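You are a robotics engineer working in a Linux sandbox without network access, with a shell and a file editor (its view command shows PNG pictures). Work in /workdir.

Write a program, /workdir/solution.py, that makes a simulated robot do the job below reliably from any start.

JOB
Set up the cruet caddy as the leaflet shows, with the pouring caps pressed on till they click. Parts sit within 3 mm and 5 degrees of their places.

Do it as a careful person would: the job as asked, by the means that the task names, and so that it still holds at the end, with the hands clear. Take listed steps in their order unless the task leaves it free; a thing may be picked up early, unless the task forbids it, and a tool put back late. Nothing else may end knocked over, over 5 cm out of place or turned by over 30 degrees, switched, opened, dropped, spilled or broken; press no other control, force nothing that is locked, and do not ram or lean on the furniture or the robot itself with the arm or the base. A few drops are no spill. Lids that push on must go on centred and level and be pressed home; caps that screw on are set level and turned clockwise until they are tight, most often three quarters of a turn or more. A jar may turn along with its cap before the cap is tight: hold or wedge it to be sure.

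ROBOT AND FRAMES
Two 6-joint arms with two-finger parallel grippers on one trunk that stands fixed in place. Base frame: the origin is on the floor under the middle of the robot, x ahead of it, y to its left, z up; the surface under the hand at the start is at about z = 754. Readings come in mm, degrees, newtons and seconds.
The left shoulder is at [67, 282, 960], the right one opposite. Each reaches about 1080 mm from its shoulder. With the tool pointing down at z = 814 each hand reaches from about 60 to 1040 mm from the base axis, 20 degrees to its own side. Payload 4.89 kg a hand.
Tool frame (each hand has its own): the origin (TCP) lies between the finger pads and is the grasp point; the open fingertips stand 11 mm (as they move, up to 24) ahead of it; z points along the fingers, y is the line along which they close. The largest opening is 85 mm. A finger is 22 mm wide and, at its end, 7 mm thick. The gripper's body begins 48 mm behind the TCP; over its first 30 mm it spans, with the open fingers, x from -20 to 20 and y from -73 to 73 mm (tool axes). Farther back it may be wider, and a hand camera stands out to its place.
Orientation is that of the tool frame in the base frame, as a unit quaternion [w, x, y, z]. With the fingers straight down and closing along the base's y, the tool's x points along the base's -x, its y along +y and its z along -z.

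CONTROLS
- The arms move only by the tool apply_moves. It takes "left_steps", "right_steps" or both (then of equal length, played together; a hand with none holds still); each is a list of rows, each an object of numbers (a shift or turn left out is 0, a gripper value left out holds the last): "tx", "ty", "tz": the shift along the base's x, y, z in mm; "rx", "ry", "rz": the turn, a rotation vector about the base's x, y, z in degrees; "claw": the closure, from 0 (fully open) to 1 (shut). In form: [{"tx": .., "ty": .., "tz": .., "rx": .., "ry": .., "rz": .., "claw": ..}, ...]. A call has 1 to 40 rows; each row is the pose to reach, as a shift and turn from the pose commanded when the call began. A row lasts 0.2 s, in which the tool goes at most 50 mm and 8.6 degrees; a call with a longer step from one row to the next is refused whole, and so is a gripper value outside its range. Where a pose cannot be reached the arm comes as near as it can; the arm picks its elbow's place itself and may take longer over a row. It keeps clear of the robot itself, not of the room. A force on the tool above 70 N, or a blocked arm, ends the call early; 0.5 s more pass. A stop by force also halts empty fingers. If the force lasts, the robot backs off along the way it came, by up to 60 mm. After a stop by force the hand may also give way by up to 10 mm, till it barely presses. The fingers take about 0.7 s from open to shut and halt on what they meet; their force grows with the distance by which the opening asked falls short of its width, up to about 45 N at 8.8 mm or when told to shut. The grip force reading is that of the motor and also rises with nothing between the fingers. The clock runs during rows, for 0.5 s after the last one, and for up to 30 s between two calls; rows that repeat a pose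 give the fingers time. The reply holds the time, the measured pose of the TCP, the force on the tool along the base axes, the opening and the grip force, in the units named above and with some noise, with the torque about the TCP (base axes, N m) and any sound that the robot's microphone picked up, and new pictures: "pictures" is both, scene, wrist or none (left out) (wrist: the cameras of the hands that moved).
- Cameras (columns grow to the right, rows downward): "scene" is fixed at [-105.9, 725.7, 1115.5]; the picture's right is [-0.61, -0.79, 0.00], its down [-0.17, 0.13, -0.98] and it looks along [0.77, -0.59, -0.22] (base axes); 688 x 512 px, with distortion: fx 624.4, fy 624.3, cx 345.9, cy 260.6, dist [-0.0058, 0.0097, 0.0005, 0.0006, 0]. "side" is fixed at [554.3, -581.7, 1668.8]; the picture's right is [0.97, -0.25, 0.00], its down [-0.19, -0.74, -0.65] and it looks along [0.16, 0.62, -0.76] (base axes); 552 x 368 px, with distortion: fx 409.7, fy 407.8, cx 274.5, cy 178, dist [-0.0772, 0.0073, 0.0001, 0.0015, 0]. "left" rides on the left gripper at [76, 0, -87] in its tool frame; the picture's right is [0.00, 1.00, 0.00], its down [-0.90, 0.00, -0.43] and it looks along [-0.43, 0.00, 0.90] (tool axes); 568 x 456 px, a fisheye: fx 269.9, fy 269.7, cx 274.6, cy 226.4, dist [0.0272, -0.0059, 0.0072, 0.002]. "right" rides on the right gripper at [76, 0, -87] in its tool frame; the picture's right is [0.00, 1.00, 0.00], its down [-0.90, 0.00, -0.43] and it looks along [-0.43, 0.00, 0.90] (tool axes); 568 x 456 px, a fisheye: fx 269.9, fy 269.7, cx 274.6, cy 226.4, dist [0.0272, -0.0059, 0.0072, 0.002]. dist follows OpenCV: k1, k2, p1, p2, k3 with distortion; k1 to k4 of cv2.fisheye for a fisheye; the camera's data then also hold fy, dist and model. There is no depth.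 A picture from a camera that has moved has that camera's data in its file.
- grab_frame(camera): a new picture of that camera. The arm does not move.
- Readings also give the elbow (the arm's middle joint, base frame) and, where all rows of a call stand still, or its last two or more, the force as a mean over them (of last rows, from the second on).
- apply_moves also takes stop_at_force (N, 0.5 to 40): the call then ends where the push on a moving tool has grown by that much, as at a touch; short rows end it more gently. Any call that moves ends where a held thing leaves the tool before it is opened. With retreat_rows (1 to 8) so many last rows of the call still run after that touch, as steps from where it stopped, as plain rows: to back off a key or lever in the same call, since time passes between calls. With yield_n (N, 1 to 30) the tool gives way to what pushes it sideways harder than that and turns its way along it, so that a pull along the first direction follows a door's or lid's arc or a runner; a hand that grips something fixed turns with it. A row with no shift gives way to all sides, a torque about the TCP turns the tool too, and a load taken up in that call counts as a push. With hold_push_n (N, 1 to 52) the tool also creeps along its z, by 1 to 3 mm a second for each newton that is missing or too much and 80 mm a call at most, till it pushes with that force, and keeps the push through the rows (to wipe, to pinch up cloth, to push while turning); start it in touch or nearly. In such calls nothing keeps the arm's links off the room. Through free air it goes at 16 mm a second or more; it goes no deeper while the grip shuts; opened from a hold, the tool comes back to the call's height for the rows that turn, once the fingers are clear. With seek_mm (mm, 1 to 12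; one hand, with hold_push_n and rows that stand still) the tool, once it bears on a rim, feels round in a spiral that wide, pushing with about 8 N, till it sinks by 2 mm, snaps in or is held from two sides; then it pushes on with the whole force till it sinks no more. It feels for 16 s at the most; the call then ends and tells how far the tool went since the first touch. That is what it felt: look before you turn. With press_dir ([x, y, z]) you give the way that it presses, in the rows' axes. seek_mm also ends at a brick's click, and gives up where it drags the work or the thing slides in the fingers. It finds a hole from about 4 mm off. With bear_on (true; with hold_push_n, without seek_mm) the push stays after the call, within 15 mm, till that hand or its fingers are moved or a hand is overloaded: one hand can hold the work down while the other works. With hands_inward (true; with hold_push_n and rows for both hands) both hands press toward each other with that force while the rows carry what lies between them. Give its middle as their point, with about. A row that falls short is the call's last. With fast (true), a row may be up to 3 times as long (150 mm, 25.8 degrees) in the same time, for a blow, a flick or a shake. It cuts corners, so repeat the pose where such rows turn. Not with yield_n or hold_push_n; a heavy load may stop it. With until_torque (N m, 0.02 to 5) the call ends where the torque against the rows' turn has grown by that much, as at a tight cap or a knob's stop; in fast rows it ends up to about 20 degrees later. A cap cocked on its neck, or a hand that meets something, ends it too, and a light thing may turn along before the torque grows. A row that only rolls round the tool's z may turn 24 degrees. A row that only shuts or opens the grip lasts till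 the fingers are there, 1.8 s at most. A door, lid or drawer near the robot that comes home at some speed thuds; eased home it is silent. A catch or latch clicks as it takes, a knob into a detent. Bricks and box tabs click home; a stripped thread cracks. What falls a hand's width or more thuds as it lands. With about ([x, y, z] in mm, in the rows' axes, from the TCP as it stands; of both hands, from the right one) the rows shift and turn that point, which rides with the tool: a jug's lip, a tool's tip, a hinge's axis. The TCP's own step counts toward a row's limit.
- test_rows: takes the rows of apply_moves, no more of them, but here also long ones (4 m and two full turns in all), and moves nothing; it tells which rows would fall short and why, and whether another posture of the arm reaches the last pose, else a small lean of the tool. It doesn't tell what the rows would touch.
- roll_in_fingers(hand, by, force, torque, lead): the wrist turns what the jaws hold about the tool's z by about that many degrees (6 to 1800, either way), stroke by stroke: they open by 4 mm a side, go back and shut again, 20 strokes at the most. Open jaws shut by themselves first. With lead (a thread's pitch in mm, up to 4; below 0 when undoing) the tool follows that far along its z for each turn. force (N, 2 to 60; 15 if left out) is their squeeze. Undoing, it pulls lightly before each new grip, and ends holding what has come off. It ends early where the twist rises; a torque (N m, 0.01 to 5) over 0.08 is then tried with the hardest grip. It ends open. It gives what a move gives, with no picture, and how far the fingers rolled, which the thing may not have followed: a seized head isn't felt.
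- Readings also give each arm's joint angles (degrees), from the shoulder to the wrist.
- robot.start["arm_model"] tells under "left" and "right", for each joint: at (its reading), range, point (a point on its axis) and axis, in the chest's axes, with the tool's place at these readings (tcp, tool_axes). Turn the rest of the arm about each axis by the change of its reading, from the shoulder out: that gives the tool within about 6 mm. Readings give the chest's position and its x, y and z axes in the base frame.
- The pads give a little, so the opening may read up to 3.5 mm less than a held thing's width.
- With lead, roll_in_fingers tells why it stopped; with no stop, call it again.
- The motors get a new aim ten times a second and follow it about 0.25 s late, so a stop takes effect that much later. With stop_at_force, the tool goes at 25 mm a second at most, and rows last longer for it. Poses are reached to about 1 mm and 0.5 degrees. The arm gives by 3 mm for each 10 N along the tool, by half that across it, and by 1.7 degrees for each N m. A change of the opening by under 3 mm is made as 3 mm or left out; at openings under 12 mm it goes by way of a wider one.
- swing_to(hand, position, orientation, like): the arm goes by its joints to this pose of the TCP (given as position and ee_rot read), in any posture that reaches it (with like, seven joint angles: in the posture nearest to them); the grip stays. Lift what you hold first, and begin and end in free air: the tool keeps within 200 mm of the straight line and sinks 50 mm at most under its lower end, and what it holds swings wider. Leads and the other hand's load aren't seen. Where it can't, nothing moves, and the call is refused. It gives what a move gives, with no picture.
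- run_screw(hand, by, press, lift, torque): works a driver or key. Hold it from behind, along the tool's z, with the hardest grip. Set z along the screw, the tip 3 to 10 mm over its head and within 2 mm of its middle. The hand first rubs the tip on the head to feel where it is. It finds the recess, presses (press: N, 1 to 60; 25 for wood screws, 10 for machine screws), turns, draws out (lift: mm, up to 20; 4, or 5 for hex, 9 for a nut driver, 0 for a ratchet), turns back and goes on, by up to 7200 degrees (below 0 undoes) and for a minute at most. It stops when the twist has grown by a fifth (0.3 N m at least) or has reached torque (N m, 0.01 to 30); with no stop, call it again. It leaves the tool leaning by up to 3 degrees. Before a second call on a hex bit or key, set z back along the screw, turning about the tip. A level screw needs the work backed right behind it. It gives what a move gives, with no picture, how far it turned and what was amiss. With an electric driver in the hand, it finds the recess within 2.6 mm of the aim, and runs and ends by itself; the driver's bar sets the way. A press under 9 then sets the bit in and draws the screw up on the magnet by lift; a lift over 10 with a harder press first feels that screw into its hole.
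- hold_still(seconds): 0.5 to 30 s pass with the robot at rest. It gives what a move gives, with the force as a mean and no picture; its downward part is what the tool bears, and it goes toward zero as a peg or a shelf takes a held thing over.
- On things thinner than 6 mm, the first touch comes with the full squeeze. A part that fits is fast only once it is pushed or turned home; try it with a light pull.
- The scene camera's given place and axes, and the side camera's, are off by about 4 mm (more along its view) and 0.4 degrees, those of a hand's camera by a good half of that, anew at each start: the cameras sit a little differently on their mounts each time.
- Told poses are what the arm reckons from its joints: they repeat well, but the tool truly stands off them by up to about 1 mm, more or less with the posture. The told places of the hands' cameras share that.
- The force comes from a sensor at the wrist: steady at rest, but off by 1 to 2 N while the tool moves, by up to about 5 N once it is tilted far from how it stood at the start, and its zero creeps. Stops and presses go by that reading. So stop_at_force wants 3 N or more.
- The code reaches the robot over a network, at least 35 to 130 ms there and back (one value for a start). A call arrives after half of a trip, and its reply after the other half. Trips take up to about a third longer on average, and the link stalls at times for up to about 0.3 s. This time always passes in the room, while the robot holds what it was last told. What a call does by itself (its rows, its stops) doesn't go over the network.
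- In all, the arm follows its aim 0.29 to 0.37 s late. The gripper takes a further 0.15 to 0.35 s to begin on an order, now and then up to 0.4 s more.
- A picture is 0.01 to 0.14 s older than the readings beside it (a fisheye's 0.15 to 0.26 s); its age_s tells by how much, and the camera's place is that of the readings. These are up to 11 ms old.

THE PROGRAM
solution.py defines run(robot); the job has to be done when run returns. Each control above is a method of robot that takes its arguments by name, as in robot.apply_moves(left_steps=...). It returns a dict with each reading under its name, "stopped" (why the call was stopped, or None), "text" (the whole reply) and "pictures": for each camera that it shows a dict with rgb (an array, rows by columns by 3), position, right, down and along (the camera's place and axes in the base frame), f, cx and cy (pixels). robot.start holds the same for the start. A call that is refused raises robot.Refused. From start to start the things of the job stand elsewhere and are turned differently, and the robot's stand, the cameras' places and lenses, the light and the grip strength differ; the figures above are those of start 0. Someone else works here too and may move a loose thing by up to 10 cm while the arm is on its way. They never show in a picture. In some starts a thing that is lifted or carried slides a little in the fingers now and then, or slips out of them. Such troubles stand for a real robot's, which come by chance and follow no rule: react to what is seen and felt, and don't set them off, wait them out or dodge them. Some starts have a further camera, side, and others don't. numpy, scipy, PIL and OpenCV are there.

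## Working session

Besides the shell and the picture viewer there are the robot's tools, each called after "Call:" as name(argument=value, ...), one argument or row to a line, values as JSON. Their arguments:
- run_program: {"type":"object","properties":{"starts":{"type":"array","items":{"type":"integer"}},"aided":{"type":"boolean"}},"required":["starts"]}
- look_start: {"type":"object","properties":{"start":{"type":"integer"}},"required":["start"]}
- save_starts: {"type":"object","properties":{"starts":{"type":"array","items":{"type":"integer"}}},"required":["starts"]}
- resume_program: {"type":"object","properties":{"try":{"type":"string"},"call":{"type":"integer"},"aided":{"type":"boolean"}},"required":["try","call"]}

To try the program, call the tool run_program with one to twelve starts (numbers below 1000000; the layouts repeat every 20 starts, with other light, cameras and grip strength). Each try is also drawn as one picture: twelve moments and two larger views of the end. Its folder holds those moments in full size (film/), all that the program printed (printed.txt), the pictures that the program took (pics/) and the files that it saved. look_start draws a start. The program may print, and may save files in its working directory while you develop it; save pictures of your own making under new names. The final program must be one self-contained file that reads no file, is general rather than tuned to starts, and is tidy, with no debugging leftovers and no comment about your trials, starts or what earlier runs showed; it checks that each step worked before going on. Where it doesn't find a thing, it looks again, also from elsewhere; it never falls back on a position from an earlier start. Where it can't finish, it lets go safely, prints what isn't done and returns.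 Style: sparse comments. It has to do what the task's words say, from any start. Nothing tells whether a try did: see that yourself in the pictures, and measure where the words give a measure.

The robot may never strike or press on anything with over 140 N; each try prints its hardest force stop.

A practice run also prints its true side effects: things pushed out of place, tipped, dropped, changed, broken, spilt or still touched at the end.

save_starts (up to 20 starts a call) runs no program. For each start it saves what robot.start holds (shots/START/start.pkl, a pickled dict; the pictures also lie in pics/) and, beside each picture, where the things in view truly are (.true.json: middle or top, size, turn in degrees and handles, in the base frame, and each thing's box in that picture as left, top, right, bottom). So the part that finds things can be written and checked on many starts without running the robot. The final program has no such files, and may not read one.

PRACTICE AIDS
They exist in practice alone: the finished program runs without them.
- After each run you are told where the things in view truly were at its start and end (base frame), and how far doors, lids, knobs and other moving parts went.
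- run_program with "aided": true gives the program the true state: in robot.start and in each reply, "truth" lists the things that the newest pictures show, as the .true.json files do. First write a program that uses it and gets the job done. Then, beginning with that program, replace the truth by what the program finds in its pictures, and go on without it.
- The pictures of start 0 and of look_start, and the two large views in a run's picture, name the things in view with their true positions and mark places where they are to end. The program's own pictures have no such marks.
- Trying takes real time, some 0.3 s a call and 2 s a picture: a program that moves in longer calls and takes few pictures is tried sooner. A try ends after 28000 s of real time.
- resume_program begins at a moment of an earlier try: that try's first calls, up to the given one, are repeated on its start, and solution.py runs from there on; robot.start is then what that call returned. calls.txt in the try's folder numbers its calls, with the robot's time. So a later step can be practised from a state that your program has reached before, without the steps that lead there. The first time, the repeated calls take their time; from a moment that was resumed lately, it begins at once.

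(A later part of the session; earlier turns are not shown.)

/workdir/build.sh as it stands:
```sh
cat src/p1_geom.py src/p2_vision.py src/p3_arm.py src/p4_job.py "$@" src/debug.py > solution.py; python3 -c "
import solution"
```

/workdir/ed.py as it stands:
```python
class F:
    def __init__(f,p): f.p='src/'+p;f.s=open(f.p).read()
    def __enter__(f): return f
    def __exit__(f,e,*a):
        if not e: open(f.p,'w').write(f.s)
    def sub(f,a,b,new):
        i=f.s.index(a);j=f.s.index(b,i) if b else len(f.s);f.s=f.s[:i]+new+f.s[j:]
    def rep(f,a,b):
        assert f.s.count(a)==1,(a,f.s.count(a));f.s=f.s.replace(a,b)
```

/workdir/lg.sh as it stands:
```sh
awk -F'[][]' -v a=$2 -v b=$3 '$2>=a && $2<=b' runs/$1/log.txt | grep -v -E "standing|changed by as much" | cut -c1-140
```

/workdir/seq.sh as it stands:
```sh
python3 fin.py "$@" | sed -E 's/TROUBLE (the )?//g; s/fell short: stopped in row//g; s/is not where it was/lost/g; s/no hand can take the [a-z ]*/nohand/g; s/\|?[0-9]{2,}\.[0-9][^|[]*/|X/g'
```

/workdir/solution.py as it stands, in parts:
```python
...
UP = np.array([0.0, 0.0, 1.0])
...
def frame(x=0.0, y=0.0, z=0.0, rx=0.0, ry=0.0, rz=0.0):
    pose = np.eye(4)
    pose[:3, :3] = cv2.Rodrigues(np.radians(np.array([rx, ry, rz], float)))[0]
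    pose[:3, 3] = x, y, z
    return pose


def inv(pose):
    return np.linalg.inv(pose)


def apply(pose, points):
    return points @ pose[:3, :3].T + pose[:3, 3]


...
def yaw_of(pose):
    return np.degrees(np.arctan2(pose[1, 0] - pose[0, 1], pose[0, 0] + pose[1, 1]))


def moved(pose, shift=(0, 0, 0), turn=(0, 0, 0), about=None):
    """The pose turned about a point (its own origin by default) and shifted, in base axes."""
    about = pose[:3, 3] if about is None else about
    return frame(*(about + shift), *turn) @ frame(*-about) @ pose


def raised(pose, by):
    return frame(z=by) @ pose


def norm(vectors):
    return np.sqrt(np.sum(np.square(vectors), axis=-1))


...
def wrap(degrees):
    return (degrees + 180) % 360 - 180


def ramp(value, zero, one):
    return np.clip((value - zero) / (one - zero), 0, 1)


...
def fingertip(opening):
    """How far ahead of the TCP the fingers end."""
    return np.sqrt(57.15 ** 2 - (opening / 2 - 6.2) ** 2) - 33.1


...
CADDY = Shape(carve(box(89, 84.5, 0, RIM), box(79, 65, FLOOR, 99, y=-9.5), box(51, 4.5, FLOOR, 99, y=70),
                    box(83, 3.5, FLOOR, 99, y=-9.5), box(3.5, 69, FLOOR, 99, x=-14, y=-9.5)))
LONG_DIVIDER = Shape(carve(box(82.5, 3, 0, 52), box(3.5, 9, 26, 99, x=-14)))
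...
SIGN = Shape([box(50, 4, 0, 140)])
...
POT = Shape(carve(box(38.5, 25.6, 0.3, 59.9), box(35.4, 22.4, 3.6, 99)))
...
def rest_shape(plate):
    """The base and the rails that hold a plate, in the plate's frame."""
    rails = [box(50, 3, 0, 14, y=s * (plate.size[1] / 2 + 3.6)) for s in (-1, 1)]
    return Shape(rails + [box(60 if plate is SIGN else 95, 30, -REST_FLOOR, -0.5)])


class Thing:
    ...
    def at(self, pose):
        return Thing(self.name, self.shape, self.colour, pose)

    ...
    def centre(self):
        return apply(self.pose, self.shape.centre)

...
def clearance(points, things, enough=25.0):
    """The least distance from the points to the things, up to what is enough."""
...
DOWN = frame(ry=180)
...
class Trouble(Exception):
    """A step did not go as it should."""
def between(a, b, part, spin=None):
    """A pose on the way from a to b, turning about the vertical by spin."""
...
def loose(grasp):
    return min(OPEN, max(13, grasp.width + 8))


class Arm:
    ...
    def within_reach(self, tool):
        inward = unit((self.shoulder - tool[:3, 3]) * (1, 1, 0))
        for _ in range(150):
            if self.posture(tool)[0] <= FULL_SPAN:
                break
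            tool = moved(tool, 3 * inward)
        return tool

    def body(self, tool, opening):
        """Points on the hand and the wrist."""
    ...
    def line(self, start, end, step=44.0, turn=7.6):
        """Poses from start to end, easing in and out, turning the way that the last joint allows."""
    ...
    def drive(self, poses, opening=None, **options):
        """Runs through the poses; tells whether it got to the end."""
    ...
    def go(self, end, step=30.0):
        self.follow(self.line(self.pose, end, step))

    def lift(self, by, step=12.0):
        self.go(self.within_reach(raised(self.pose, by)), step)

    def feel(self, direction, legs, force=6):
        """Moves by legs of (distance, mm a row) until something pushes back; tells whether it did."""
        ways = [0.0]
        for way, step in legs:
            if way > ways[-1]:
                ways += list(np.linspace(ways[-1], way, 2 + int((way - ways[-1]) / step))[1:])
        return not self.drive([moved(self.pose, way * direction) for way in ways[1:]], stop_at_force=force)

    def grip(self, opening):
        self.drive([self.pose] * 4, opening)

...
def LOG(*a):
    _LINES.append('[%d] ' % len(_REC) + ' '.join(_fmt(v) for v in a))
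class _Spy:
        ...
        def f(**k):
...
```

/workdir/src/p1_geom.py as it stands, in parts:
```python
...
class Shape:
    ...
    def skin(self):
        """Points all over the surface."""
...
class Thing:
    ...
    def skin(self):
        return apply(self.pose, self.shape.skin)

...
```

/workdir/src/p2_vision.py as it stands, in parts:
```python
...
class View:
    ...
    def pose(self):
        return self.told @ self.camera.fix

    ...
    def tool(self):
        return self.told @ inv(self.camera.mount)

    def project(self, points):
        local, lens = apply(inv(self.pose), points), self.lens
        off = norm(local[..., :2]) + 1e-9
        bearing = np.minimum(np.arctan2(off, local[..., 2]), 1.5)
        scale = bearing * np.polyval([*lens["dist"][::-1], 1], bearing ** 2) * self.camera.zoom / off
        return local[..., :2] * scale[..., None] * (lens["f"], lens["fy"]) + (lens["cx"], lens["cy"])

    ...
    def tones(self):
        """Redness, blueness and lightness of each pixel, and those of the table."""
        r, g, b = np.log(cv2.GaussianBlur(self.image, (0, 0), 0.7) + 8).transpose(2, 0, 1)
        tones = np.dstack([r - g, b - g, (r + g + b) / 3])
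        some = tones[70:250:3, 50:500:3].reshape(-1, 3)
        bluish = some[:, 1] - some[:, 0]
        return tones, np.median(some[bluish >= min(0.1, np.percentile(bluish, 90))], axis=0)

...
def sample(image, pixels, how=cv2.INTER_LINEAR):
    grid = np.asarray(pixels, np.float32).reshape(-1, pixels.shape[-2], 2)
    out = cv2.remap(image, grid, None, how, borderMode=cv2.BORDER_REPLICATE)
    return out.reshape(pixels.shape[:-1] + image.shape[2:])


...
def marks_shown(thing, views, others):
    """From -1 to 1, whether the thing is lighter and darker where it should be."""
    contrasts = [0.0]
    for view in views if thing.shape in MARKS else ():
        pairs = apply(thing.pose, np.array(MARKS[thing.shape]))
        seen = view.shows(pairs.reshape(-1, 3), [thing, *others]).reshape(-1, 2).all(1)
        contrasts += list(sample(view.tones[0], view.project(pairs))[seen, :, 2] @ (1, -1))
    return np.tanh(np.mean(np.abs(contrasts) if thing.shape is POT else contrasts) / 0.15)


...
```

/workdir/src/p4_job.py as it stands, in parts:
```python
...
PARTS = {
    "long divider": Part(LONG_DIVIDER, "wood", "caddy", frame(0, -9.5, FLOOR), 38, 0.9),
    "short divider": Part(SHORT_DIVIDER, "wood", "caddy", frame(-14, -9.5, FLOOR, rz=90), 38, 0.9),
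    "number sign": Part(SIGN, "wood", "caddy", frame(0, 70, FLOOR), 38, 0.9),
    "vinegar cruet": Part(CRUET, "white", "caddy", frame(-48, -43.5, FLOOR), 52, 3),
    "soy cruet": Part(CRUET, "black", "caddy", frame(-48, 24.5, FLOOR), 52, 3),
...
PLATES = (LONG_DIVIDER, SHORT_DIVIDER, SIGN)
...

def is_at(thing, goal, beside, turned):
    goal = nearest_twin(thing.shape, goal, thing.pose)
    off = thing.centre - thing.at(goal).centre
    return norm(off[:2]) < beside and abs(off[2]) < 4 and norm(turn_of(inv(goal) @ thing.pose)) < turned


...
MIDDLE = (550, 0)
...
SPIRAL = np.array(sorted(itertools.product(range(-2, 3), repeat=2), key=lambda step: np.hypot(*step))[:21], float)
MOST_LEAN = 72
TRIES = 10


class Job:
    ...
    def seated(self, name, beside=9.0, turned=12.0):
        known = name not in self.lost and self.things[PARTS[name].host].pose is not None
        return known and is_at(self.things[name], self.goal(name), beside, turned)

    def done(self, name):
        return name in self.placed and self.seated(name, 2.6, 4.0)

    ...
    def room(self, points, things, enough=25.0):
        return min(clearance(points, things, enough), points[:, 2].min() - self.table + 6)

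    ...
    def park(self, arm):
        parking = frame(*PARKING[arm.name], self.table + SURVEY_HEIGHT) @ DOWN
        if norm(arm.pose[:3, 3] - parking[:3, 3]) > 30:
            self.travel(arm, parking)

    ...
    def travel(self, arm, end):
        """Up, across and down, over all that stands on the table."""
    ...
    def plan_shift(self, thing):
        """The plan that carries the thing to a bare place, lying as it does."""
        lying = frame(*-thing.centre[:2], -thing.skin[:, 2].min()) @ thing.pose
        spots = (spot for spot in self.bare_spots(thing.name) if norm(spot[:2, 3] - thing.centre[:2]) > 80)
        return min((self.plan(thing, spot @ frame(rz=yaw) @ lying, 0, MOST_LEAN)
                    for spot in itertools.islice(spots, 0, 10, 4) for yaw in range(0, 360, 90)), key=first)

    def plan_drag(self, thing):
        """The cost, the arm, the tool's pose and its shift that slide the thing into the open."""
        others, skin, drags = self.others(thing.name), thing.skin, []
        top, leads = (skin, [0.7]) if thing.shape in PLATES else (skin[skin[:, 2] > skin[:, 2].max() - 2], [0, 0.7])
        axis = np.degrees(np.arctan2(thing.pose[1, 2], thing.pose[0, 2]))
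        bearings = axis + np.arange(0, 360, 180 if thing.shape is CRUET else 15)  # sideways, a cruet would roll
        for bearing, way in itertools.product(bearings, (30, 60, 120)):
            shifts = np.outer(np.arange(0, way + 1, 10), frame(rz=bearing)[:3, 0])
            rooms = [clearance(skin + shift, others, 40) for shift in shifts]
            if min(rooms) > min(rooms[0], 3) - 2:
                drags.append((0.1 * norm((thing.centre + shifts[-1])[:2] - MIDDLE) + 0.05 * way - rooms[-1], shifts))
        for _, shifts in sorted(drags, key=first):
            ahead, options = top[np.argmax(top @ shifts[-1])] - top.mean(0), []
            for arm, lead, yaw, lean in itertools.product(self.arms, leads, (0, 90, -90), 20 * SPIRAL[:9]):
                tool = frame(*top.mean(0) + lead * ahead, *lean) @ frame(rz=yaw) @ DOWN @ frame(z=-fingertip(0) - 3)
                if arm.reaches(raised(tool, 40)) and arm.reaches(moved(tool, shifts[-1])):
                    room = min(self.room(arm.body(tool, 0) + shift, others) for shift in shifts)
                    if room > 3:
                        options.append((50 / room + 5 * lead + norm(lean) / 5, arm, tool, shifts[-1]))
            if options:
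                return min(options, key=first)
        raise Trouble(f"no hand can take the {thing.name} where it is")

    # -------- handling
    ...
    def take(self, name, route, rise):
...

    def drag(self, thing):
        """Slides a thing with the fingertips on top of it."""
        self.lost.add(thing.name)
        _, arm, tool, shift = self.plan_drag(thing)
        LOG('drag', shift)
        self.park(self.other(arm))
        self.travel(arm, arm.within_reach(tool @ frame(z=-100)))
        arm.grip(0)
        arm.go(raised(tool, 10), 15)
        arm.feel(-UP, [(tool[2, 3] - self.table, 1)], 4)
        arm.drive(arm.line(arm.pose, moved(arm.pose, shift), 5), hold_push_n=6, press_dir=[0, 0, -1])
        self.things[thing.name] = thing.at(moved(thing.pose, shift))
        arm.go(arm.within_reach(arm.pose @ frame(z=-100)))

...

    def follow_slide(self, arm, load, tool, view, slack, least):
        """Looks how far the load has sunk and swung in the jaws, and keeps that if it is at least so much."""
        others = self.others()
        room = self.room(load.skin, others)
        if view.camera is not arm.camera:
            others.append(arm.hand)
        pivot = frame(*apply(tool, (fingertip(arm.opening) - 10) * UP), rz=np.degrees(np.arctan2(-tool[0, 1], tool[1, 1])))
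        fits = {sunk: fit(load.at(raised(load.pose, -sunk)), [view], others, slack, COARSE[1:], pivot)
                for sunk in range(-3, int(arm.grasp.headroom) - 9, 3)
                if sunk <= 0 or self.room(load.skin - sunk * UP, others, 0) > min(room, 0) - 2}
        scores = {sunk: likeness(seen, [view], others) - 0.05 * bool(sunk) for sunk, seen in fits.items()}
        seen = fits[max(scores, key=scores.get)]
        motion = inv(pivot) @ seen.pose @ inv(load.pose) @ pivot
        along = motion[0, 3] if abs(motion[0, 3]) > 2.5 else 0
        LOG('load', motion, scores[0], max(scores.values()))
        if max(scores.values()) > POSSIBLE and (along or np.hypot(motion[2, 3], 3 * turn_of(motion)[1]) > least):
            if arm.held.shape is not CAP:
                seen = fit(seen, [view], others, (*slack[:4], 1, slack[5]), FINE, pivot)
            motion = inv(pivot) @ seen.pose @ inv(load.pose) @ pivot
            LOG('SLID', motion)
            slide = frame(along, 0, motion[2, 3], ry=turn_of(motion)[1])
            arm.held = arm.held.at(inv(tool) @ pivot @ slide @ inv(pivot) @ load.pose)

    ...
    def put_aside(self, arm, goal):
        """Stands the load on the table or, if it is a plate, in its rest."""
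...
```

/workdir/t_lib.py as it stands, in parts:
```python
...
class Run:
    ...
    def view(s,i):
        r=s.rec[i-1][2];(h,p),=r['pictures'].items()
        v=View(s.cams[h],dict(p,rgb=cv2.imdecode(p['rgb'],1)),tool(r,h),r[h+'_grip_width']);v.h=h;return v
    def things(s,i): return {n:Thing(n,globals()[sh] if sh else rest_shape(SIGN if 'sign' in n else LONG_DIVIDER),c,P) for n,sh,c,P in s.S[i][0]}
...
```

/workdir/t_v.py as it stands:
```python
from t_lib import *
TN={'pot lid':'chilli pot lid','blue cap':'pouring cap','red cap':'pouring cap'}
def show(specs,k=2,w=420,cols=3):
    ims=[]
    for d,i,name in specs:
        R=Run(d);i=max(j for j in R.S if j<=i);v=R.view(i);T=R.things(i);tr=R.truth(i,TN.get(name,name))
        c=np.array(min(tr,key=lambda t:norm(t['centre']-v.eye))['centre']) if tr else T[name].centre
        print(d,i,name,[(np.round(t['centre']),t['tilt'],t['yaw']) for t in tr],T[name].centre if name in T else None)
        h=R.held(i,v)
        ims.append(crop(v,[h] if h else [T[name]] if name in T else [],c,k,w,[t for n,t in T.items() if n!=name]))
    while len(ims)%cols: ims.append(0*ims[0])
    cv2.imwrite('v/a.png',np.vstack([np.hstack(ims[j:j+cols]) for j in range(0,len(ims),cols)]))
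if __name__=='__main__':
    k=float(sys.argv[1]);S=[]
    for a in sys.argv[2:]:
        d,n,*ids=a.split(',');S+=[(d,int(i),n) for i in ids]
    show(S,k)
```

Call:
run_program(
  starts=[150,151,152,153],
  aided=true,
)

```text
start 150: the program ran to its end; ended at 2898 s after 946 calls; force stops 0; side effects: none; picture: runs/025_start150/film.png
truly, at the start (base frame, mm): cruet caddy middle [806.0, 84.0, 773.0], turned -9.0 degrees; long divider middle [681.0, 356.0, 784.0], turned -89.0 degrees; short divider middle [597.0, 356.0, 784.0], turned -89.0 degrees; number sign middle [897.0, 453.0, 828.0], turned -87.0 degrees; soy cruet middle [791.0, -321.0, 800.0], turned -115.0 degrees; vinegar cruet middle [682.0, -141.0, 800.0], turned 73.0 degrees; chilli pot middle [746.0, -58.0, 780.0], turned -20.0 degrees; chilli pot lid middle [585.0, -46.0, 764.0], turned 138.0 degrees; wipes carton middle [840.0, -90.0, 787.0], turned -118.0 degrees; pouring cap middle [477.0, -141.0, 763.0], turned -132.0 degrees; pouring cap middle [660.0, 150.0, 763.0], turned -95.0 degrees; divider rest middle [639.0, 356.0, 761.0], turned -89.0 degrees; sign rest middle [897.0, 453.0, 761.0], turned -87.0 degrees
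truly, at the end (base frame, mm): cruet caddy middle [806.0, 84.0, 773.0], turned -9.0 degrees; long divider middle [805.0, 75.0, 784.0], turned -9.0 degrees; short divider middle [791.0, 77.0, 784.0], turned 81.0 degrees; number sign middle [818.0, 153.0, 828.0], turned 171.0 degrees; soy cruet middle [762.0, 115.0, 808.0], turned 106.0 degrees; vinegar cruet middle [751.0, 48.0, 808.0], turned 92.0 degrees; chilli pot middle [833.0, 36.0, 788.0], turned -9.0 degrees; chilli pot lid middle [833.0, 36.0, 825.0], turned -9.0 degrees; wipes carton middle [843.0, 102.0, 795.0], turned 171.0 degrees; pouring cap middle [762.0, 115.0, 861.0], turned 68.0 degrees; pouring cap middle [751.0, 48.0, 861.0], turned 16.0 degrees; divider rest middle [640.0, 356.0, 761.0], turned -89.0 degrees
The caddy is set up.

start 151: the program ran to its end; ended at 791 s after 220 calls; force stops 0; side effects: none; picture: runs/025_start151/film.png
truly, at the start (base frame, mm): cruet caddy middle [537.0, 110.0, 766.0], turned -26.0 degrees; long divider middle [593.0, 399.0, 777.0], turned -62.0 degrees; short divider middle [518.0, 360.0, 777.0], turned -62.0 degrees; number sign middle [742.0, 387.0, 821.0], turned -102.0 degrees; soy cruet middle [741.0, -31.0, 793.0], turned 101.0 degrees; vinegar cruet middle [775.0, 124.0, 793.0], turned 59.0 degrees; chilli pot middle [463.0, -246.0, 773.0], turned -3.0 degrees; chilli pot lid middle [615.0, -51.0, 758.0], turned 172.0 degrees; wipes carton middle [466.0, -366.0, 781.0], turned 39.0 degrees; pouring cap middle [523.0, -144.0, 756.0], turned -108.0 degrees; pouring cap middle [893.0, -75.0, 756.0], turned 172.0 degrees; divider rest middle [555.0, 379.0, 754.0], turned -62.0 degrees; sign rest middle [742.0, 387.0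, 754.0], turned -102.0 degrees; leaflet middle [950.0, 218.0, 876.0], turned -83.0 degrees
truly, at the end (base frame, mm): cruet caddy middle [537.0, 110.0, 766.0], turned -26.0 degrees; long divider middle [532.0, 102.0, 777.0], turned -26.0 degrees; short divider middle [520.0, 108.0, 777.0], turned 64.0 degrees; number sign middle [746.0, 148.0, 747.0], turned 151.0 degrees; soy cruet middle [741.0, -31.0, 793.0], turned 101.0 degrees; vinegar cruet middle [639.0, -200.0, 793.0], turned 29.0 degrees; chilli pot middle [463.0, -246.0, 773.0], turned -3.0 degrees; chilli pot lid middle [615.0, -51.0, 758.0], turned 172.0 degrees; wipes carton middle [466.0, -366.0, 781.0], turned 39.0 degrees; pouring cap middle [523.0, -144.0, 756.0], turned -108.0 degrees; pouring cap middle [893.0, -75.0, 756.0], turned 172.0 degrees; divider rest middle [555.0, 380.0, 754.0], turned -62.0 degrees
Not done: number sign, vinegar cruet, soy cruet, blue cap, red cap, chilli pot, wipes carton, pot lid

start 152: the program ran to its end; ended at 2114 s after 592 calls; force stops 0; side effects: none; picture: runs/025_start152/film.png
truly, at the start (base frame, mm): cruet caddy middle [763.0, -34.0, 766.0], turned 140.0 degrees; long divider middle [742.0, 231.0, 777.0], turned -100.0 degrees; short divider middle [660.0, 245.0, 777.0], turned -100.0 degrees; number sign middle [872.0, 170.0, 821.0], turned -110.0 degrees; soy cruet middle [744.0, -295.0, 793.0], turned -30.0 degrees; vinegar cruet middle [663.0, -241.0, 793.0], turned -170.0 degrees; chilli pot middle [740.0, -452.0, 773.0], turned -13.0 degrees; chilli pot lid middle [488.0, -351.0, 758.0], turned -1.0 degrees; wipes carton middle [1019.0, -383.0, 781.0], turned -90.0 degrees; pouring cap middle [533.0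, -55.0, 756.0], turned -28.0 degrees; pouring cap middle [599.0, -416.0, 756.0], turned 36.0 degrees; divider rest middle [701.0, 238.0, 754.0], turned -100.0 degrees
truly, at the end (base frame, mm): cruet caddy middle [763.0, -34.0, 766.0], turned 140.0 degrees; long divider middle [770.0, -27.0, 777.0], turned 140.0 degrees; short divider middle [780.0, -36.0, 777.0], turned -130.0 degrees; number sign middle [719.0, -88.0, 821.0], turned 141.0 degrees; soy cruet middle [784.0, -84.0, 801.0], turned 34.0 degrees; vinegar cruet middle [828.0, -32.0, 801.0], turned -16.0 degrees; chilli pot middle [722.0, -25.0, 798.0], turned -40.0 degrees; chilli pot lid middle [488.0, -351.0, 758.0], turned -1.0 degrees; wipes carton middle [1019.0, -383.0, 781.0], turned -90.0 degrees; pouring cap middle [784.0, -84.0, 854.0], turned -53.0 degrees; pouring cap middle [828.0, -32.0, 854.0], turned -136.0 degrees
Not done: chilli pot, wipes carton, pot lid

start 153: the program ran to its end; ended at 1470 s after 498 calls; force stops 0; side effects: none; picture: runs/025_start153/film.png
truly, at the start (base frame, mm): cruet caddy middle [648.0, 106.0, 780.0], turned 110.0 degrees; long divider middle [592.0, 397.0, 791.0], turned -67.0 degrees; short divider middle [515.0, 364.0, 791.0], turned -67.0 degrees; number sign middle [864.0, 371.0, 835.0], turned -73.0 degrees; soy cruet middle [616.0, -98.0, 807.0], turned 117.0 degrees; vinegar cruet middle [437.0, 31.0, 807.0], turned -112.0 degrees; chilli pot middle [718.0, -355.0, 787.0], turned -35.0 degrees; chilli pot lid middle [819.0, -143.0, 772.0], turned -96.0 degrees; wipes carton middle [854.0, -322.0, 795.0], turned 116.0 degrees; pouring cap middle [396.0, -200.0, 770.0], turned -170.0 degrees; pouring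 cap middle [613.0, -204.0, 770.0], turned 169.0 degrees; divider rest middle [553.0, 381.0, 768.0], turned -67.0 degrees; sign rest middle [864.0, 371.0, 768.0], turned -73.0 degrees
truly, at the end (base frame, mm): cruet caddy middle [648.0, 106.0, 780.0], turned 111.0 degrees; long divider middle [656.0, 110.0, 791.0], turned 111.0 degrees; short divider middle [662.0, 97.0, 791.0], turned 20.0 degrees; number sign middle [582.0, 82.0, 835.0], turned -69.0 degrees; soy cruet middle [641.0, 53.0, 815.0], turned 123.0 degrees; vinegar cruet middle [703.0, 77.0, 815.0], turned -108.0 degrees; chilli pot middle [675.0, 154.0, 795.0], turned -70.0 degrees; chilli pot lid middle [675.0, 152.0, 833.0], turned 110.0 degrees; wipes carton middle [614.0, 130.0, 803.0], turned -69.0 degrees; pouring cap middle [641.0, 53.0, 868.0], turned -171.0 degrees; pouring cap middle [703.0, 77.0, 868.0], turned -160.0 degrees; divider rest middle [554.0, 381.0, 768.0], turned -67.0 degrees
The caddy is set up.
```

```bash
cd /workdir && sh seq.sh runs/025_* | cut -c1-1200
```

```text
025_start150 0.6|0.4|1.1|1.0|0.8|0.4|1.0|0.4 [946] cpu |X
     lon{[45] left arm  7 (left hand): th}<0.91 89><0.90 89> lonH..... sho![117]<0.66 73><0.62 69> sho<0.97 89><0.94 89> shoH............. num. vin![250]<0.89 91><0.88 91> vinR. vin. soy![317]<0.74 130><0.68 127> soyHRs. soy. blu![399]<0.72 144><0.89 145> blu shi. bluHR. blu. red{[495] red cap lost}<0.97 1><0.93 1> red![525]<0.89 147><0.85 146> red shi. redHR{[582] right arm  4 (right hand):}<-0.03 40><0.00 33><0.89 88><0.84 93> redR. red{[654] left arm  5 (left hand): t}<0.96 2><0.90 1> red. chi![711]<0.86 1><0.86 0> chis. wipRs. wip![783]<0.97 139><0.95 139> wipHR. wips. pot![870]<0.83 152><0.77 151> potHR. pot.
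025_start151 1.0|0.5|X|X|X|X|X|X[220] cpu |X
     lon. sho..... num![106]<0.91 70><0.95 70> num<0.91 90><0.92 90> num<0.89 90><0.93 90> num<0.93 90><0.92 90> num shi. num<0.90 90><0.93 90> num
025_start152 0.9|0.3 tilt2|1.1|0.5|0.4|X|X|X[592] cpu |X
     lon. sho. num. vin![126]<0.87 1><0.80 1> vin. soy![177]<0.79 91><0.81 90> soyHR. soy. blu![257]<0.88 146><0.86 145> blu shi{[283] right arm  24 (right hand)}<0.92 94><0.87 92> bluR. blu. red![360]<0.91 146><0.87 144> red<0.93 145><0.89 145> red shi. redH{[422] right arm  6 (right hand):}<0.94 0><0.92 0> red. chi![479]<0.85 145><0.79 145> chi<0.91 150><0.83 146> chi<0.85 149><0.83 149> chi{[534] nohand}<0.85 144><0.80 146> chi<0.89 150><0.80 150> chiH{[575] chilli pot lost}<0.87 150><0.82 148> chi{[591] nohand}
025_start153 1.1|0.7|1.3|2.8|1.5|1.6|1.5|2.0 [498] cpu |X
     lon. sho. num. vin. soy. blu{[165] blue cap lost}<0.95 2><0.90 1> blus. red. chi![251]<0.76 89><0.76 89> chi{[276] chilli pot lost}<0.82 90><0.83 90> chiRs. chi. wip![347]<0.93 73><0.92 73> wipR. wip. pot![421]<0.87 179><0.75 178> potHR. pot.
```

```bash
cd /workdir && grep -E "sits|calib" runs/025_start153/log.txt | cut -c1-120 | sed -n '1,2p;6,9p;15,30p'; grep -h "TROUBLE the .* arm" runs/025_start15[02]/log.txt | cut -c1-125; sh lg.sh 025_start152 272 283; sh lg.sh 025_start152 403 422;  sh lg.sh 025_start150 562 582; sh lg.sh 025_start153 266 276
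```

```text
[26] calib left <-0.73 -1.79 -0.13 | -0.20 0.27 0.02> 1.00 <647.00 106.44 756.95 | 0.01 -0.00 110.52> 0.91
[33] calib right <-1.83 1.52 -1.40 | -0.30 0.07 0.12> 1.00 <647.34 106.06 756.24 | 0.01 -0.01 110.48> 0.91
[135] sits vinegar cruet <-47.81 -43.22 8.00 | 0.00 -0.00 -135.00> <-0.33 -0.07 0.00 | 0.00 0.00 -0.00>
[161] sits soy cruet <-47.76 25.12 8.00 | -0.00 -0.00 -90.00> <-0.62 0.24 -0.00 | 0.00 -0.00 0.00>
[210] sits blue cap <-47.21 -43.21 98.00 | 0.00 -0.00 -75.00> <0.14 0.59 -0.00 | -0.00 0.00 0.00>
[239] sits red cap <-47.33 25.10 98.00 | -0.00 -0.00 -90.00> <0.02 0.43 -0.00 | -0.00 0.00 -0.00>
[497] sits number sign <0.80 69.65 8.00 | -0.00 0.00 -179.96> <-0.80 0.35 0.00 | -0.00 -0.00 0.04>
[497] sits blue cap <-46.86 -41.83 98.00 | 0.00 -0.00 -75.00> <-1.24 0.69 -0.00 | -0.00 0.00 0.00>
[497] sits red cap <-47.47 25.06 98.00 | -0.00 -0.00 -90.00> <0.04 -0.14 -0.00 | -0.00 -0.00 -0.00>
[497] sits wipes carton <34.01 23.64 8.00 | -0.00 0.00 -179.80> <-0.01 0.86 -0.00 | -0.00 -0.00 0.20>
[497] sits pot lid <33.39 -42.12 61.00 | -0.00 -0.00 -0.49> <-0.13 -0.56 0.00 | 0.00 -0.00 -0.22>
[45] TROUBLE the left arm fell short: stopped in row 7 (left hand): the held thing left the tool; the commanded pose is now t
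[582] TROUBLE the right arm fell short: stopped in row 4 (right hand): the held thing left the tool; the commanded pose is no
[654] TROUBLE the left arm fell short: stopped in row 5 (left hand): the held thing left the tool; the commanded pose is now 
[283] TROUBLE the right arm fell short: stopped in row 24 (right hand): the held thing left the tool; the commanded pose is n
[422] TROUBLE the right arm fell short: stopped in row 6 (right hand): the held thing left the tool; the commanded pose is no
[274] track blue cap <0.31 -0.20 -4.68 | 0.04 -0.32 0.00> 0.86
[276] track blue cap <-0.38 0.03 0.59 | 0.04 -0.21 -0.00> 0.82
[280] grip 33.60 33.80
[280] held 0.65
[283]   * {'stopped': 'stopped in row 24 (right hand): the held thing left the tool; the commanded'}
[283] TROUBLE the right arm fell short: stopped in row 24 (right hand): the held thing left the tool; the commanded pose is now the measured
[403] grip 34.00 33.40
[403] held 0.41
[407] load <0.00 -0.00 0.06 | 0.00 -0.00 0.00> 0.93 0.93
[409] lowered 3.47 <-2.16 -0.60 -2.73 | 0.24 -0.48 0.34>
[411] == red cap 10 ((82.81 right 34 25.40 60.00) (3.72 left 34 60.00 0.00))
[414] track red cap <-2.40 -0.24 2.83 | 0.30 0.32 0.00> 0.91
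[416] track red cap <-0.82 0.02 -0.92 | 0.45 0.34 0.00> 0.80
[420] grip 34.00 34.40
[420] held 0.82
[422]   * {'stopped': 'stopped in row 6 (right hand): the held thing left the tool; the commanded ', 'heard': 'thud'}
[422] TROUBLE the right arm fell short: stopped in row 6 (right hand): the held thing left the tool; the commanded pose is now the measured 
[564] grip 33.70 35.10
[564] held 0.81
[569] track red cap <-0.44 0.41 -0.15 | -0.03 0.00 -0.00> 0.82
[571] track red cap <-0.61 0.26 -0.24 | -0.09 0.05 -0.00> 0.87
[575] grip 34.10 36.10
[575] held 0.81
[579] relay
[581] load <0.00 -0.00 -0.08 | -0.00 0.00 0.00> 0.80 0.80
[582]   * {'stopped': 'stopped in row 4 (right hand): the held thing left the tool; the commanded '}
[582] TROUBLE the right arm fell short: stopped in row 4 (right hand): the held thing left the tool; the commanded pose is now the measured 
[266] anyhow chilli pot 0.76 (695.86 -128.83 24.78) 88.99
[266] == chilli pot 52 ((50.27 right 4 44.00 45.00))
[268] track chilli pot <-0.27 1.32 1.12 | 1.41 0.72 0.95> 0.64
[270] track chilli pot <0.11 0.57 0.42 | 0.53 0.10 0.26> 0.63
[274] grip 0.00 20.00
[274] held 0.30
[276] TROUBLE the chilli pot is not where it was
```

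```bash
cd /workdir && python3 t_v.py 1.2 "025_start153,chilli pot,268,270,274" "025_start152,chilli pot,493,575" "025_start151,number sign,119"; sh lg.sh 025_start152 560 576 | cut -c1-110
```

```text
025_start153 268 chilli pot [(array([ 696., -128.,  783.]), 90, -121.0)] [ 695.86 -128.83  781.38]
025_start153 270 chilli pot [(array([ 696., -128.,  783.]), 90, -121.0)] [ 694.85 -128.39  781.98]
025_start153 274 chilli pot [(array([ 710., -133.,  783.]), 90, -113.0)] [ 694.4  -128.33  782.26]
025_start152 493 chilli pot [(array([719., -26., 798.]), 145, -38.0)] None
025_start152 572 chilli pot [(array([722., -25., 798.]), 147, -40.0)] [722.79 -26.06 797.34]
025_start151 118 number sign [(array([630., 219., 773.]), 70, 162.0)] None
[560] anyhow chilli pot 0.89 (722.19 -25.69 53.52) 149.57
[567] anyhow chilli pot 0.80 (722.29 -25.38 53.59) 149.54
[567] == chilli pot 52 ((228.93 left 52 29.55 60.00) (3.95 right 4 60.00 0.00))
[570] track chilli pot <0.02 -0.46 -1.24 | -0.46 -0.45 0.12> 0.91
[572] track chilli pot <1.19 0.15 -2.44 | 0.04 -0.66 -0.06> 0.80
[575] TROUBLE the chilli pot is not where it was
```

View /workdir/v/a.png

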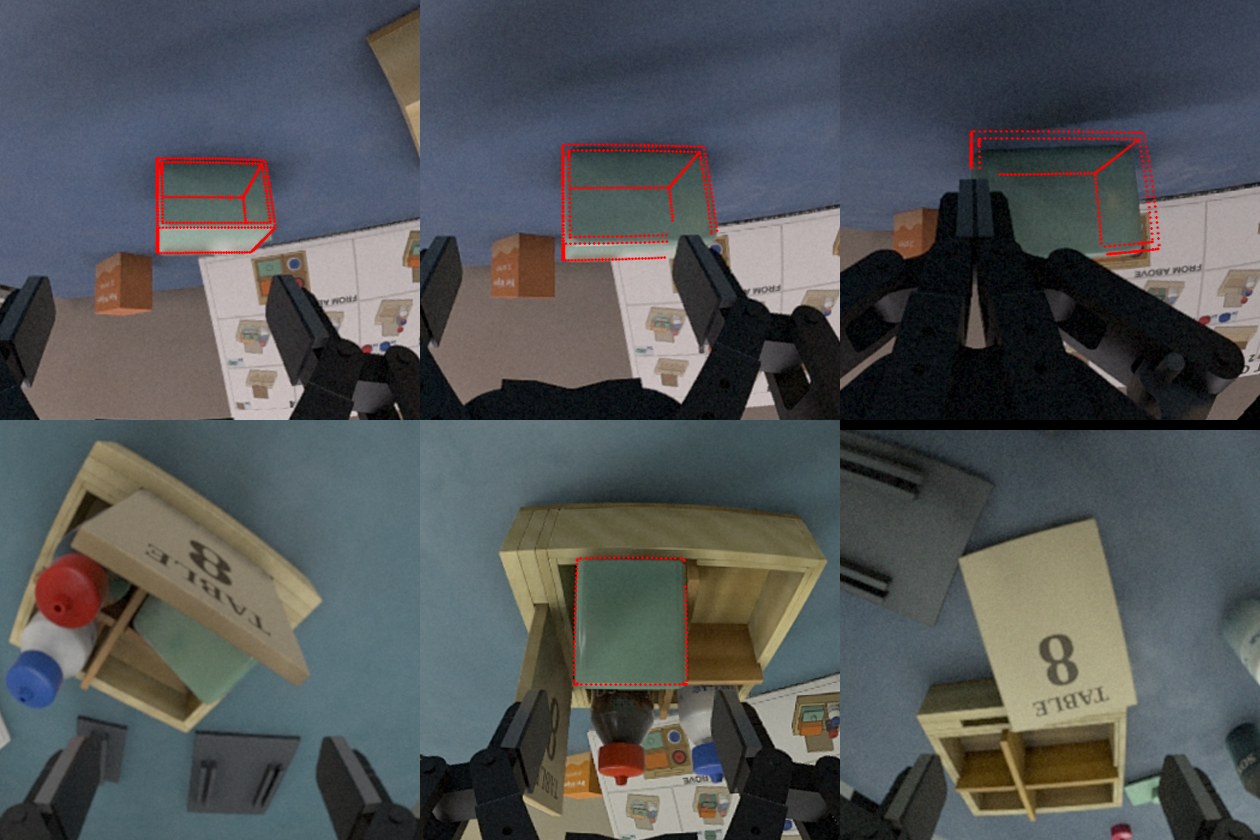

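```bash
cd /workdir && cat > e.py <<'EOF'
from ed import F
with F('p2_vision.py') as f:
    f.rep('''        contrasts += list(sample(view.tones[0], view.project(pairs))[seen, :, 2] @ (1, -1))
    return np.tanh(np.mean(np.abs(contrasts) if thing.shape is POT else contrasts) / 0.15)''','''        contrast = sample(view.tones[0], view.project(pairs))[seen, :, 2] @ (1, -1)
        if thing.shape is POT:
            contrast = 4 * np.abs(contrast) - 0.22  # either wall of an inner corner may be the darker one
        contrasts += list(contrast)
    return np.tanh(np.mean(contrasts) / 0.15)''')
with F('p4_job.py') as f:
    f.rep('self.seated(name, 2.6, 4.0)','self.seated(name, 2.4, 4.0)')
    f.rep('''"""The cost, the arm, the tool's pose and its shift that slide the thing into the open."""''','''"""The arm and the first and last pose of its shut hand that slide the thing into the open."""''')
    f.rep('arm, tool, shifts[-1]))\n','arm, tool, moved(tool, shifts[-1])))\n')
    f.rep('''                return min(options, key=first)
        raise Trouble(f"no hand can take the {thing.name} where it is")
''','''                return min(options, key=first)[1:]
        raise Trouble(f"no hand can take the {thing.name} where it is")

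    def tippings(self, sign):
        """Ways to slide a flat sign before a wall of the caddy and tip it up there: cost, arm and poses for both."""
        others, bearing = self.others(sign.name), np.degrees(np.arctan2(sign.pose[1, 2], sign.pose[0, 2]))
        for side, along, gap, turn in itertools.product(range(4), range(-45, 46, 15), range(5, 90, 15), (0, 90, -90)):
            wall = self.things["caddy"].pose @ frame(rz=90 * side) @ frame(CADDY.size[side % 2] / 2, along)
            length, spin = SIGN.size[0 if turn else 2], wrap(yaw_of(wall) + turn - bearing)
            end = wall @ frame(gap + length / 2, 0, 4)
            start = frame(*sign.centre, rz=yaw_of(wall) - spin)
            way = [between(start, end, part) for part in np.linspace(0, 1, 8)]
            rooms = [clearance(apply(pose @ inv(start), sign.skin), others) for pose in (*way, end @ frame(3 - gap))]
            for arm, flip in itertools.product(self.arms, (0, 180)) if min(rooms) > min(rooms[0], 0) - 3 else ():
                hand = frame(rz=flip) @ DOWN @ frame(z=-fingertip(SPREAD))
                sliding = [pose @ raised(hand, 7) for pose in way]
                tipping = [wall @ pose @ hand for pose in tipping_arc(length, gap)]
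                if all(map(arm.reaches, sliding + tipping)) and all(
                        self.room(arm.body(tool, SPREAD), others) > 3 for tool in sliding + tipping[::4]):
                    yield norm((end - start)[:2, 3]) + abs(spin), arm, sliding, tipping
''')
    f.rep('''def is_at(thing''','''def tipping_arc(length, gap):
    """Where the fingertips go, seen from the foot of a wall, to push a flat plate to it and up on its edge.

    They push a little too far all the way, which keeps the plate on them: first the wall gives, then the arm.
    """
    corners = [frame(length + ahead, 0, 4.5, ry=10) for ahead in range(gap + 20, 0, -4)]
    for tilt in np.linspace(0, 90, 31):
        sine, cosine, reach = np.sin(np.radians(tilt)), np.cos(np.radians(tilt)), length - 3 * ramp(tilt, 45, 70)
        foot = 4 * sine - 4 - 10 * ramp(tilt, 0, 45)
        corners.append(frame(foot + reach * cosine, 0, 4.5 * cosine + reach * sine, ry=10 - tilt / 9))
    return [corner @ frame(11) for corner in corners]


def is_at(thing''')
    f.rep('MOST_LEAN = 72\n','MOST_LEAN = 72\nSPREAD = 60  # the opening with which two fingertips slide and tip the sign\n')
    f.sub('    def drag(self, thing):','    def follow_slide','''    def touch_down(self, arm, tool, opening):
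        self.park(self.other(arm))
        self.travel(arm, arm.within_reach(tool @ frame(z=-100)))
        arm.grip(opening)
        arm.go(raised(tool, 12), 15)
        arm.feel(-UP, [(tool[2, 3] - self.table, 1)], 4)

    def drag(self, thing, arm, start, end, opening=0):
        """Slides a thing with the fingertips on top of it."""
        LOG('drag', (end - start)[:2, 3], yaw_of(end @ inv(start)))
        self.touch_down(arm, start, opening)
        arm.drive(arm.line(arm.pose, end @ inv(start) @ arm.pose, 6, 4), hold_push_n=6, press_dir=[0, 0, -1])
        self.things[thing.name] = thing.at(end @ inv(start) @ thing.pose)
        arm.go(arm.within_reach(arm.pose @ frame(z=-100)))

    def tip_up(self, arm, poses):
        LOG('== tip')
        self.touch_down(arm, poses[0], SPREAD)
        over = (arm.pose - poses[0])[2, 3] + 1
        LOG('over', over)
        if over < 4:
            self.lost.add("caddy")
            arm.drive([raised(pose, over) for pose in poses])
        arm.lift(40, 5)

    def make_room(self, thing):
        """Gets a thing that no hand can take to its place into the open, or else what stands close by."""
        flat_sign = thing.shape is SIGN and thing.centre[2] < self.table + 7
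        tipping = min(self.tippings(thing), key=first, default=None) if flat_sign else None
        near = [other for other in self.others(thing.name)
                if other.name in PARTS and other.shape not in PLATES and not self.seated(other.name)
                and clearance(thing.skin, [other], 40) < 40]
        for other in () if tipping else (thing, *near):
            plan = self.plan_shift(other)
            if plan.cost < np.inf:
                LOG('== shift', other.name, plan.cost)
                self.take(other.name, [plan], 30)
                return self.put_aside(plan.arm, plan.goal)
        self.lost.add(thing.name)
        if not tipping:
            return self.drag(thing, *self.plan_drag(thing))
        way, arm, sliding, poses = tipping
        return self.tip_up(arm, poses) if way < 20 else self.drag(thing, arm, sliding[0], sliding[-1], SPREAD)

''')
EOF
python3 e.py; cat > src/dev_sign.py <<'EOF'


_take, _drive = Job.take, Arm.drive
_LEFT, _N = [None], []
def _take2(self, name, route, rise):
    rng = np.random.default_rng(int(self.table * 1000))
    _LEFT[0] = None if name != 'number sign' or _N else int(rng.uniform(10, 27))
    _take(self, name, route, rise)
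def _drive2(self, poses, opening=None, **k):
    if self.held and _LEFT[0] is not None and not k and opening is None:
        if _LEFT[0] < len(poses):
            n, _LEFT[0] = _LEFT[0], None
            _N.append(1)
            if n > 2:
                _drive(self, poses[:n - 2])
            _drive(self, poses[max(0, n - 2):n + 3], loose(self.grasp))
            _drive(self, [self.pose] * 3)
            raise Trouble('DROP')
        _LEFT[0] -= len(poses)
    return _drive(self, poses, opening, **k)
Job.take, Arm.drive = _take2, _drive2
_done = Job.done
Job.done = lambda s, n: _done(s, n) or PARTS[n].shape not in PLATES
Job.check_all = lambda s: None
def print(*a, _p=print):
    if not a[0].startswith('Trying'): _p(*a)
EOF
sh build.sh; cat t_mc.py | head -30; cat > t_tip.py <<'EOF'
import solution as S,pickle,time,numpy as np,t_lib
from solution import *
def job(d,i):
    R=t_lib.Run(d)
    class Rb: start=R.start
    j=Job(Rb);j.table=R.table
    for n,sh,c,P in R.S[max(k for k in R.S if k<=i)][0]: j.things[n]=Thing(n,getattr(S,sh) if sh else rest_shape(SIGN if 'sign' in n else LONG_DIVIDER),c,P);j.lost.discard(n)
    return j
if __name__=='__main__':
  rng=np.random.default_rng(0)
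  for d in ('025_start150','025_start151','025_start152','025_start153','020_start139','020_start140'):
    j=job(d,40);j.lost|={'long divider','short divider'};a,b=j.things['number sign'].centre,j.things['caddy'].centre;out=[]
    while len(out)<4:
        p=a+(b-a)*rng.random()+rng.normal(0,60,3);s=j.things['number sign'].at(frame(*p[:2],j.table+4,rz=rng.uniform(0,360))@frame(rx=90)@frame(z=-70))
        if clearance(s.skin,j.others(s.name))<0: continue
        o='';t0=time.time()
        for k in range(4):
            t=min(j.tippings(s),key=first,default=None)
            if t: o+='T%d'%t[0];break
            try: _,u,v=j.plan_drag(s)
            except Trouble: o+='X';break
            s=s.at(v@inv(u)@s.pose);o+='d'
        out.append(o)
    print(d,out,round(time.time()-t0))
EOF
python3 t_tip.py
```

```text
"""Offline: random fallen poses on all layouts, following the planned routes kinematically."""
import os;os.environ['OMP_NUM_THREADS']='1'
import sys,pickle,time,glob,truth
import solution as S
from solution import *
from multiprocessing import Pool
cv2.setNumThreads(1)
NM={'cruet caddy':'caddy','chilli pot lid':'pot lid'}
ST={'long divider':[dict(rx=90),dict(rx=-90)],'short divider':[dict(rx=90)],'number sign':[dict(rx=90)],'vinegar cruet':[dict(rx=90)],'soy cruet':[dict(rx=90)],
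 'blue cap':[dict(rx=143),dict(rx=90)],'red cap':[dict(rx=143),dict(rx=90)],'chilli pot':[dict(rx=90),dict(rx=90),dict(ry=90),dict(rx=180)],
 'wipes carton':[dict(rx=90),dict(rx=90),dict(ry=90),dict(rx=180)],'pot lid':[dict(rx=180),dict(rx=134),dict(ry=150)]}
def job_of(i):
    class R: start=truth.start(i)
    j=Job(R);caps=['red cap','blue cap']
    for t in pickle.load(open('data/layouts.pkl','rb'))[i]:
        n=NM.get(t['name'],t['name']);P=frame(*t['centre'][:2],754+8*(n in list(PARTS)[:3]),rz=t['yaw'])
        if n=='pouring cap': n=caps.pop()
        if n=='caddy': j.things[n]=Thing(n,CADDY,'wood',P);j.table=P[2,3]
        elif n=='leaflet':
            P=P@frame(y=-96.5);j.things['easel']=Thing('easel',EASEL,pose=P);j.things[n]=Thing(n,LEAFLET,'white',P@LEAFLET_LEAN)
        elif n in PARTS:
            j.things[n].pose=P
            if PARTS[n].shape in PLATES: j.things['rest of the '+n]=Thing('rest of the '+n,rest_shape(PARTS[n].shape),'black',P)
    j.lost={n for n in PARTS if j.things[n].pose is None};return j
def scene(name,i,seed=0):
    rng=np.random.default_rng([i,seed,list(PARTS).index(name)]);j=job_of(i);th=j.things[name]
    if th.pose is None: return None
    for n in PARTS:
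        if n==name: break
        j.things[n]=j.things[n].at(j.goal(n));j.lost.discard(n)
025_start150 ['T37', 'T85', 'T28', 'T72'] 6
025_start151 ['dddT424', 'dddd', 'dddd', 'dT435'] 16
025_start152 ['dddd', 'dT360', 'dddd', 'dT418'] 12
025_start153 ['T138', 'dddd', 'T56', 'T142'] 7
020_start139 ['dddd', 'dddd', 'dddd', 'dddT566'] 30
020_start140 ['T38', 'T124', 'T318', 'T196'] 6
```

```bash
cd /workdir && cat > t_tip2.py <<'EOF'
from t_tip import *
rng=np.random.default_rng(1);ims=[]
for d in ('025_start151','025_start152','020_start139'):
    j=job(d,40);j.lost|={'long divider','short divider'};a,b=j.things['number sign'].centre,j.things['caddy'].centre;col=[]
    while len(col)<2:
        p=a+(b-a)*rng.random()+rng.normal(0,60,3);s=j.things['number sign'].at(frame(*p[:2],j.table+4,rz=rng.uniform(0,360))@frame(rx=90)@frame(z=-70))
        if clearance(s.skin,j.others(s.name))<0: continue
        im=np.full((380,430,3),255,np.uint8)
        def dr(t,c): cv2.polylines(im,[cv2.convexHull(np.int32(np.c_[560-t.skin[:,1],1100-t.skin[:,0]]/2))],True,c)
        for o in j.others(s.name): dr(o,(0,0,0))
        dr(s,(0,0,255))
        for k in range(4):
            t=min(j.tippings(s),key=first,default=None)
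            if t: dr(s.at(t[2][-1]@inv(t[2][0])@s.pose),(0,160,0));break
            _,u,v=j.plan_drag(s);s=s.at(v@inv(u)@s.pose);dr(s,(255,150,100))
        col.append(im)
    ims.append(np.vstack(col))
cv2.imwrite('v/a.png',np.hstack(ims))
EOF
python3 t_tip2.py
```

```text
(no output)
```

View /workdir/v/a.png

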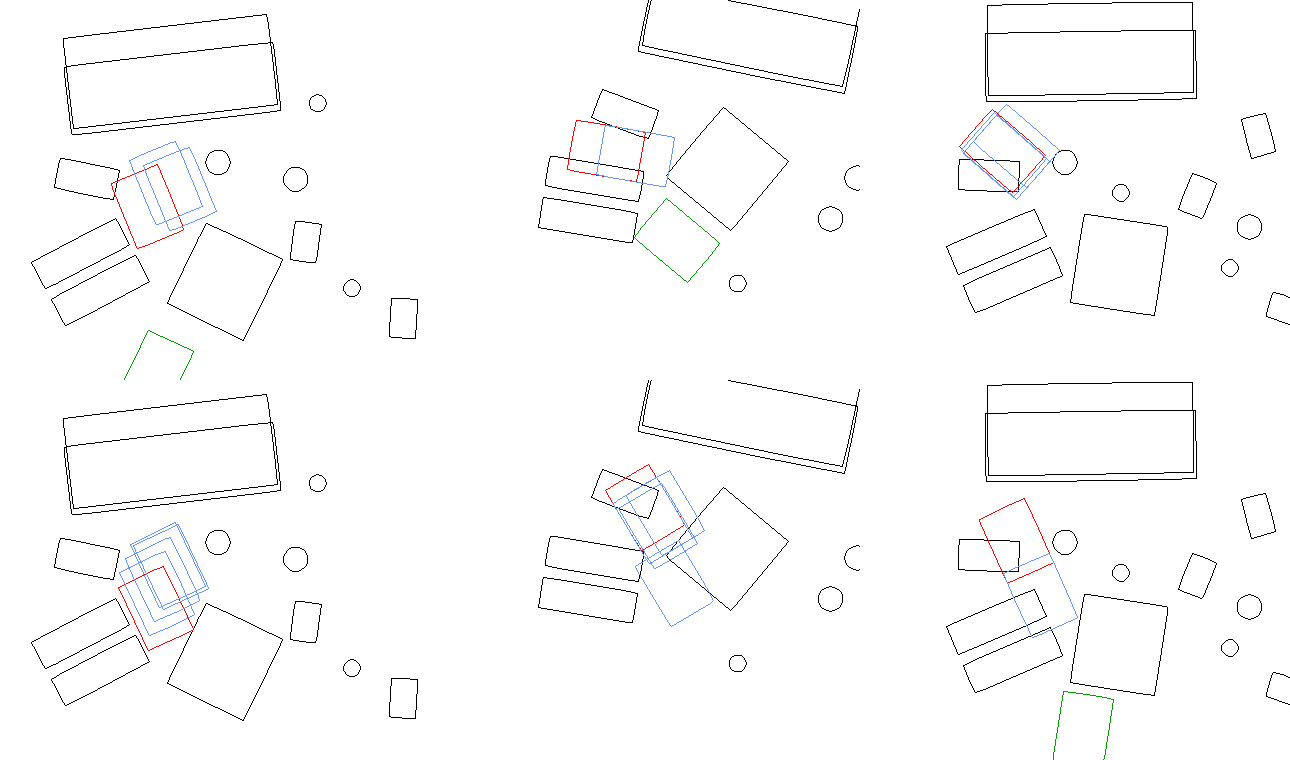

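```bash
cd /workdir && cat > e.py <<'EOF'
from ed import F
with F('p4_job.py') as f:
    f.rep('''    def plan_drag(self, thing):''','''    def room_after_sliding(self, thing, motions):
        """The room round the thing after these motions over the table, or None if something is in the way."""
        skin = np.maximum(thing.skin, (-np.inf, -np.inf, self.table + 4))
        rooms = [clearance(apply(motion, skin), self.others(thing.name), 40) for motion in motions]
        return rooms[-1] if min(rooms) > min(rooms[0], 2) - 2 and rooms[-1] > -1 else None

    def plan_drag(self, thing):''')
    f.sub('''            rooms = [clearance(skin + shift''','''        for _, shifts in sorted''','''            room = self.room_after_sliding(thing, [frame(*shift) for shift in shifts])
            if room is not None:
                drags.append((0.1 * norm((thing.centre + shifts[-1])[:2] - MIDDLE) + 0.05 * way - room, shifts))
''')
    f.sub('''    def tippings''','''                hand = frame(rz=flip)''','''    def walls(self):
        """Frames along the foot of the caddy and of the dividers' rest, with x pointing away from them."""
        for thing, side, part in itertools.product(self.others(), range(4), np.linspace(-0.3, 0.3, 7)):
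            if thing.name in ("caddy", "rest of the long divider", "rest of the short divider"):
                depth, width = np.roll(thing.shape.size[:2], side)
                yield thing.pose @ frame(rz=90 * side) @ frame(depth / 2, part * width, thing.shape.bounds[0, 2])

    def tippings(self, sign):
        """Ways to slide a flat sign before a wall and tip it up there: cost, arm and the poses for both."""
        others, bearing = self.others(sign.name), np.degrees(np.arctan2(sign.pose[1, 2], sign.pose[0, 2]))
        for wall, gap, turn in itertools.product(self.walls(), range(5, 90, 20), (0, 90, -90)):
            length, spin = SIGN.size[0 if turn else 2], wrap(yaw_of(wall) + turn - bearing)
            start, end = frame(*sign.centre, rz=yaw_of(wall) - spin), wall @ frame(gap + length / 2, 0, 4)
            way = [between(start, end, part) for part in np.linspace(0, 1, 8)]
            if self.room_after_sliding(sign, [pose @ inv(start) for pose in (*way, end @ frame(3 - gap))]) is None:
                continue
            for arm, flip in itertools.product(self.arms, (0, 180)):
''')
EOF
python3 e.py; sh build.sh; sed -i 's/if clearance(s.skin,j.others(s.name))<0/if clearance(s.skin,j.others(s.name))<1.5/' t_tip.py; python3 t_tip.py;  sh build.sh src/dev_sign.py
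```

```text
025_start150 ['T38', 'T34', 'T18', 'T48'] 7
025_start151 ['T62', 'T75', 'T91', 'T33'] 6
025_start152 ['T212', 'T247', 'T171', 'T135'] 8
025_start153 ['T98', 'T8', 'T60', 'T100'] 6
020_start139 ['dddd', 'T194', 'dddd', 'T252'] 5
020_start140 ['T81', 'T179', 'dT99', 'T114'] 5
```

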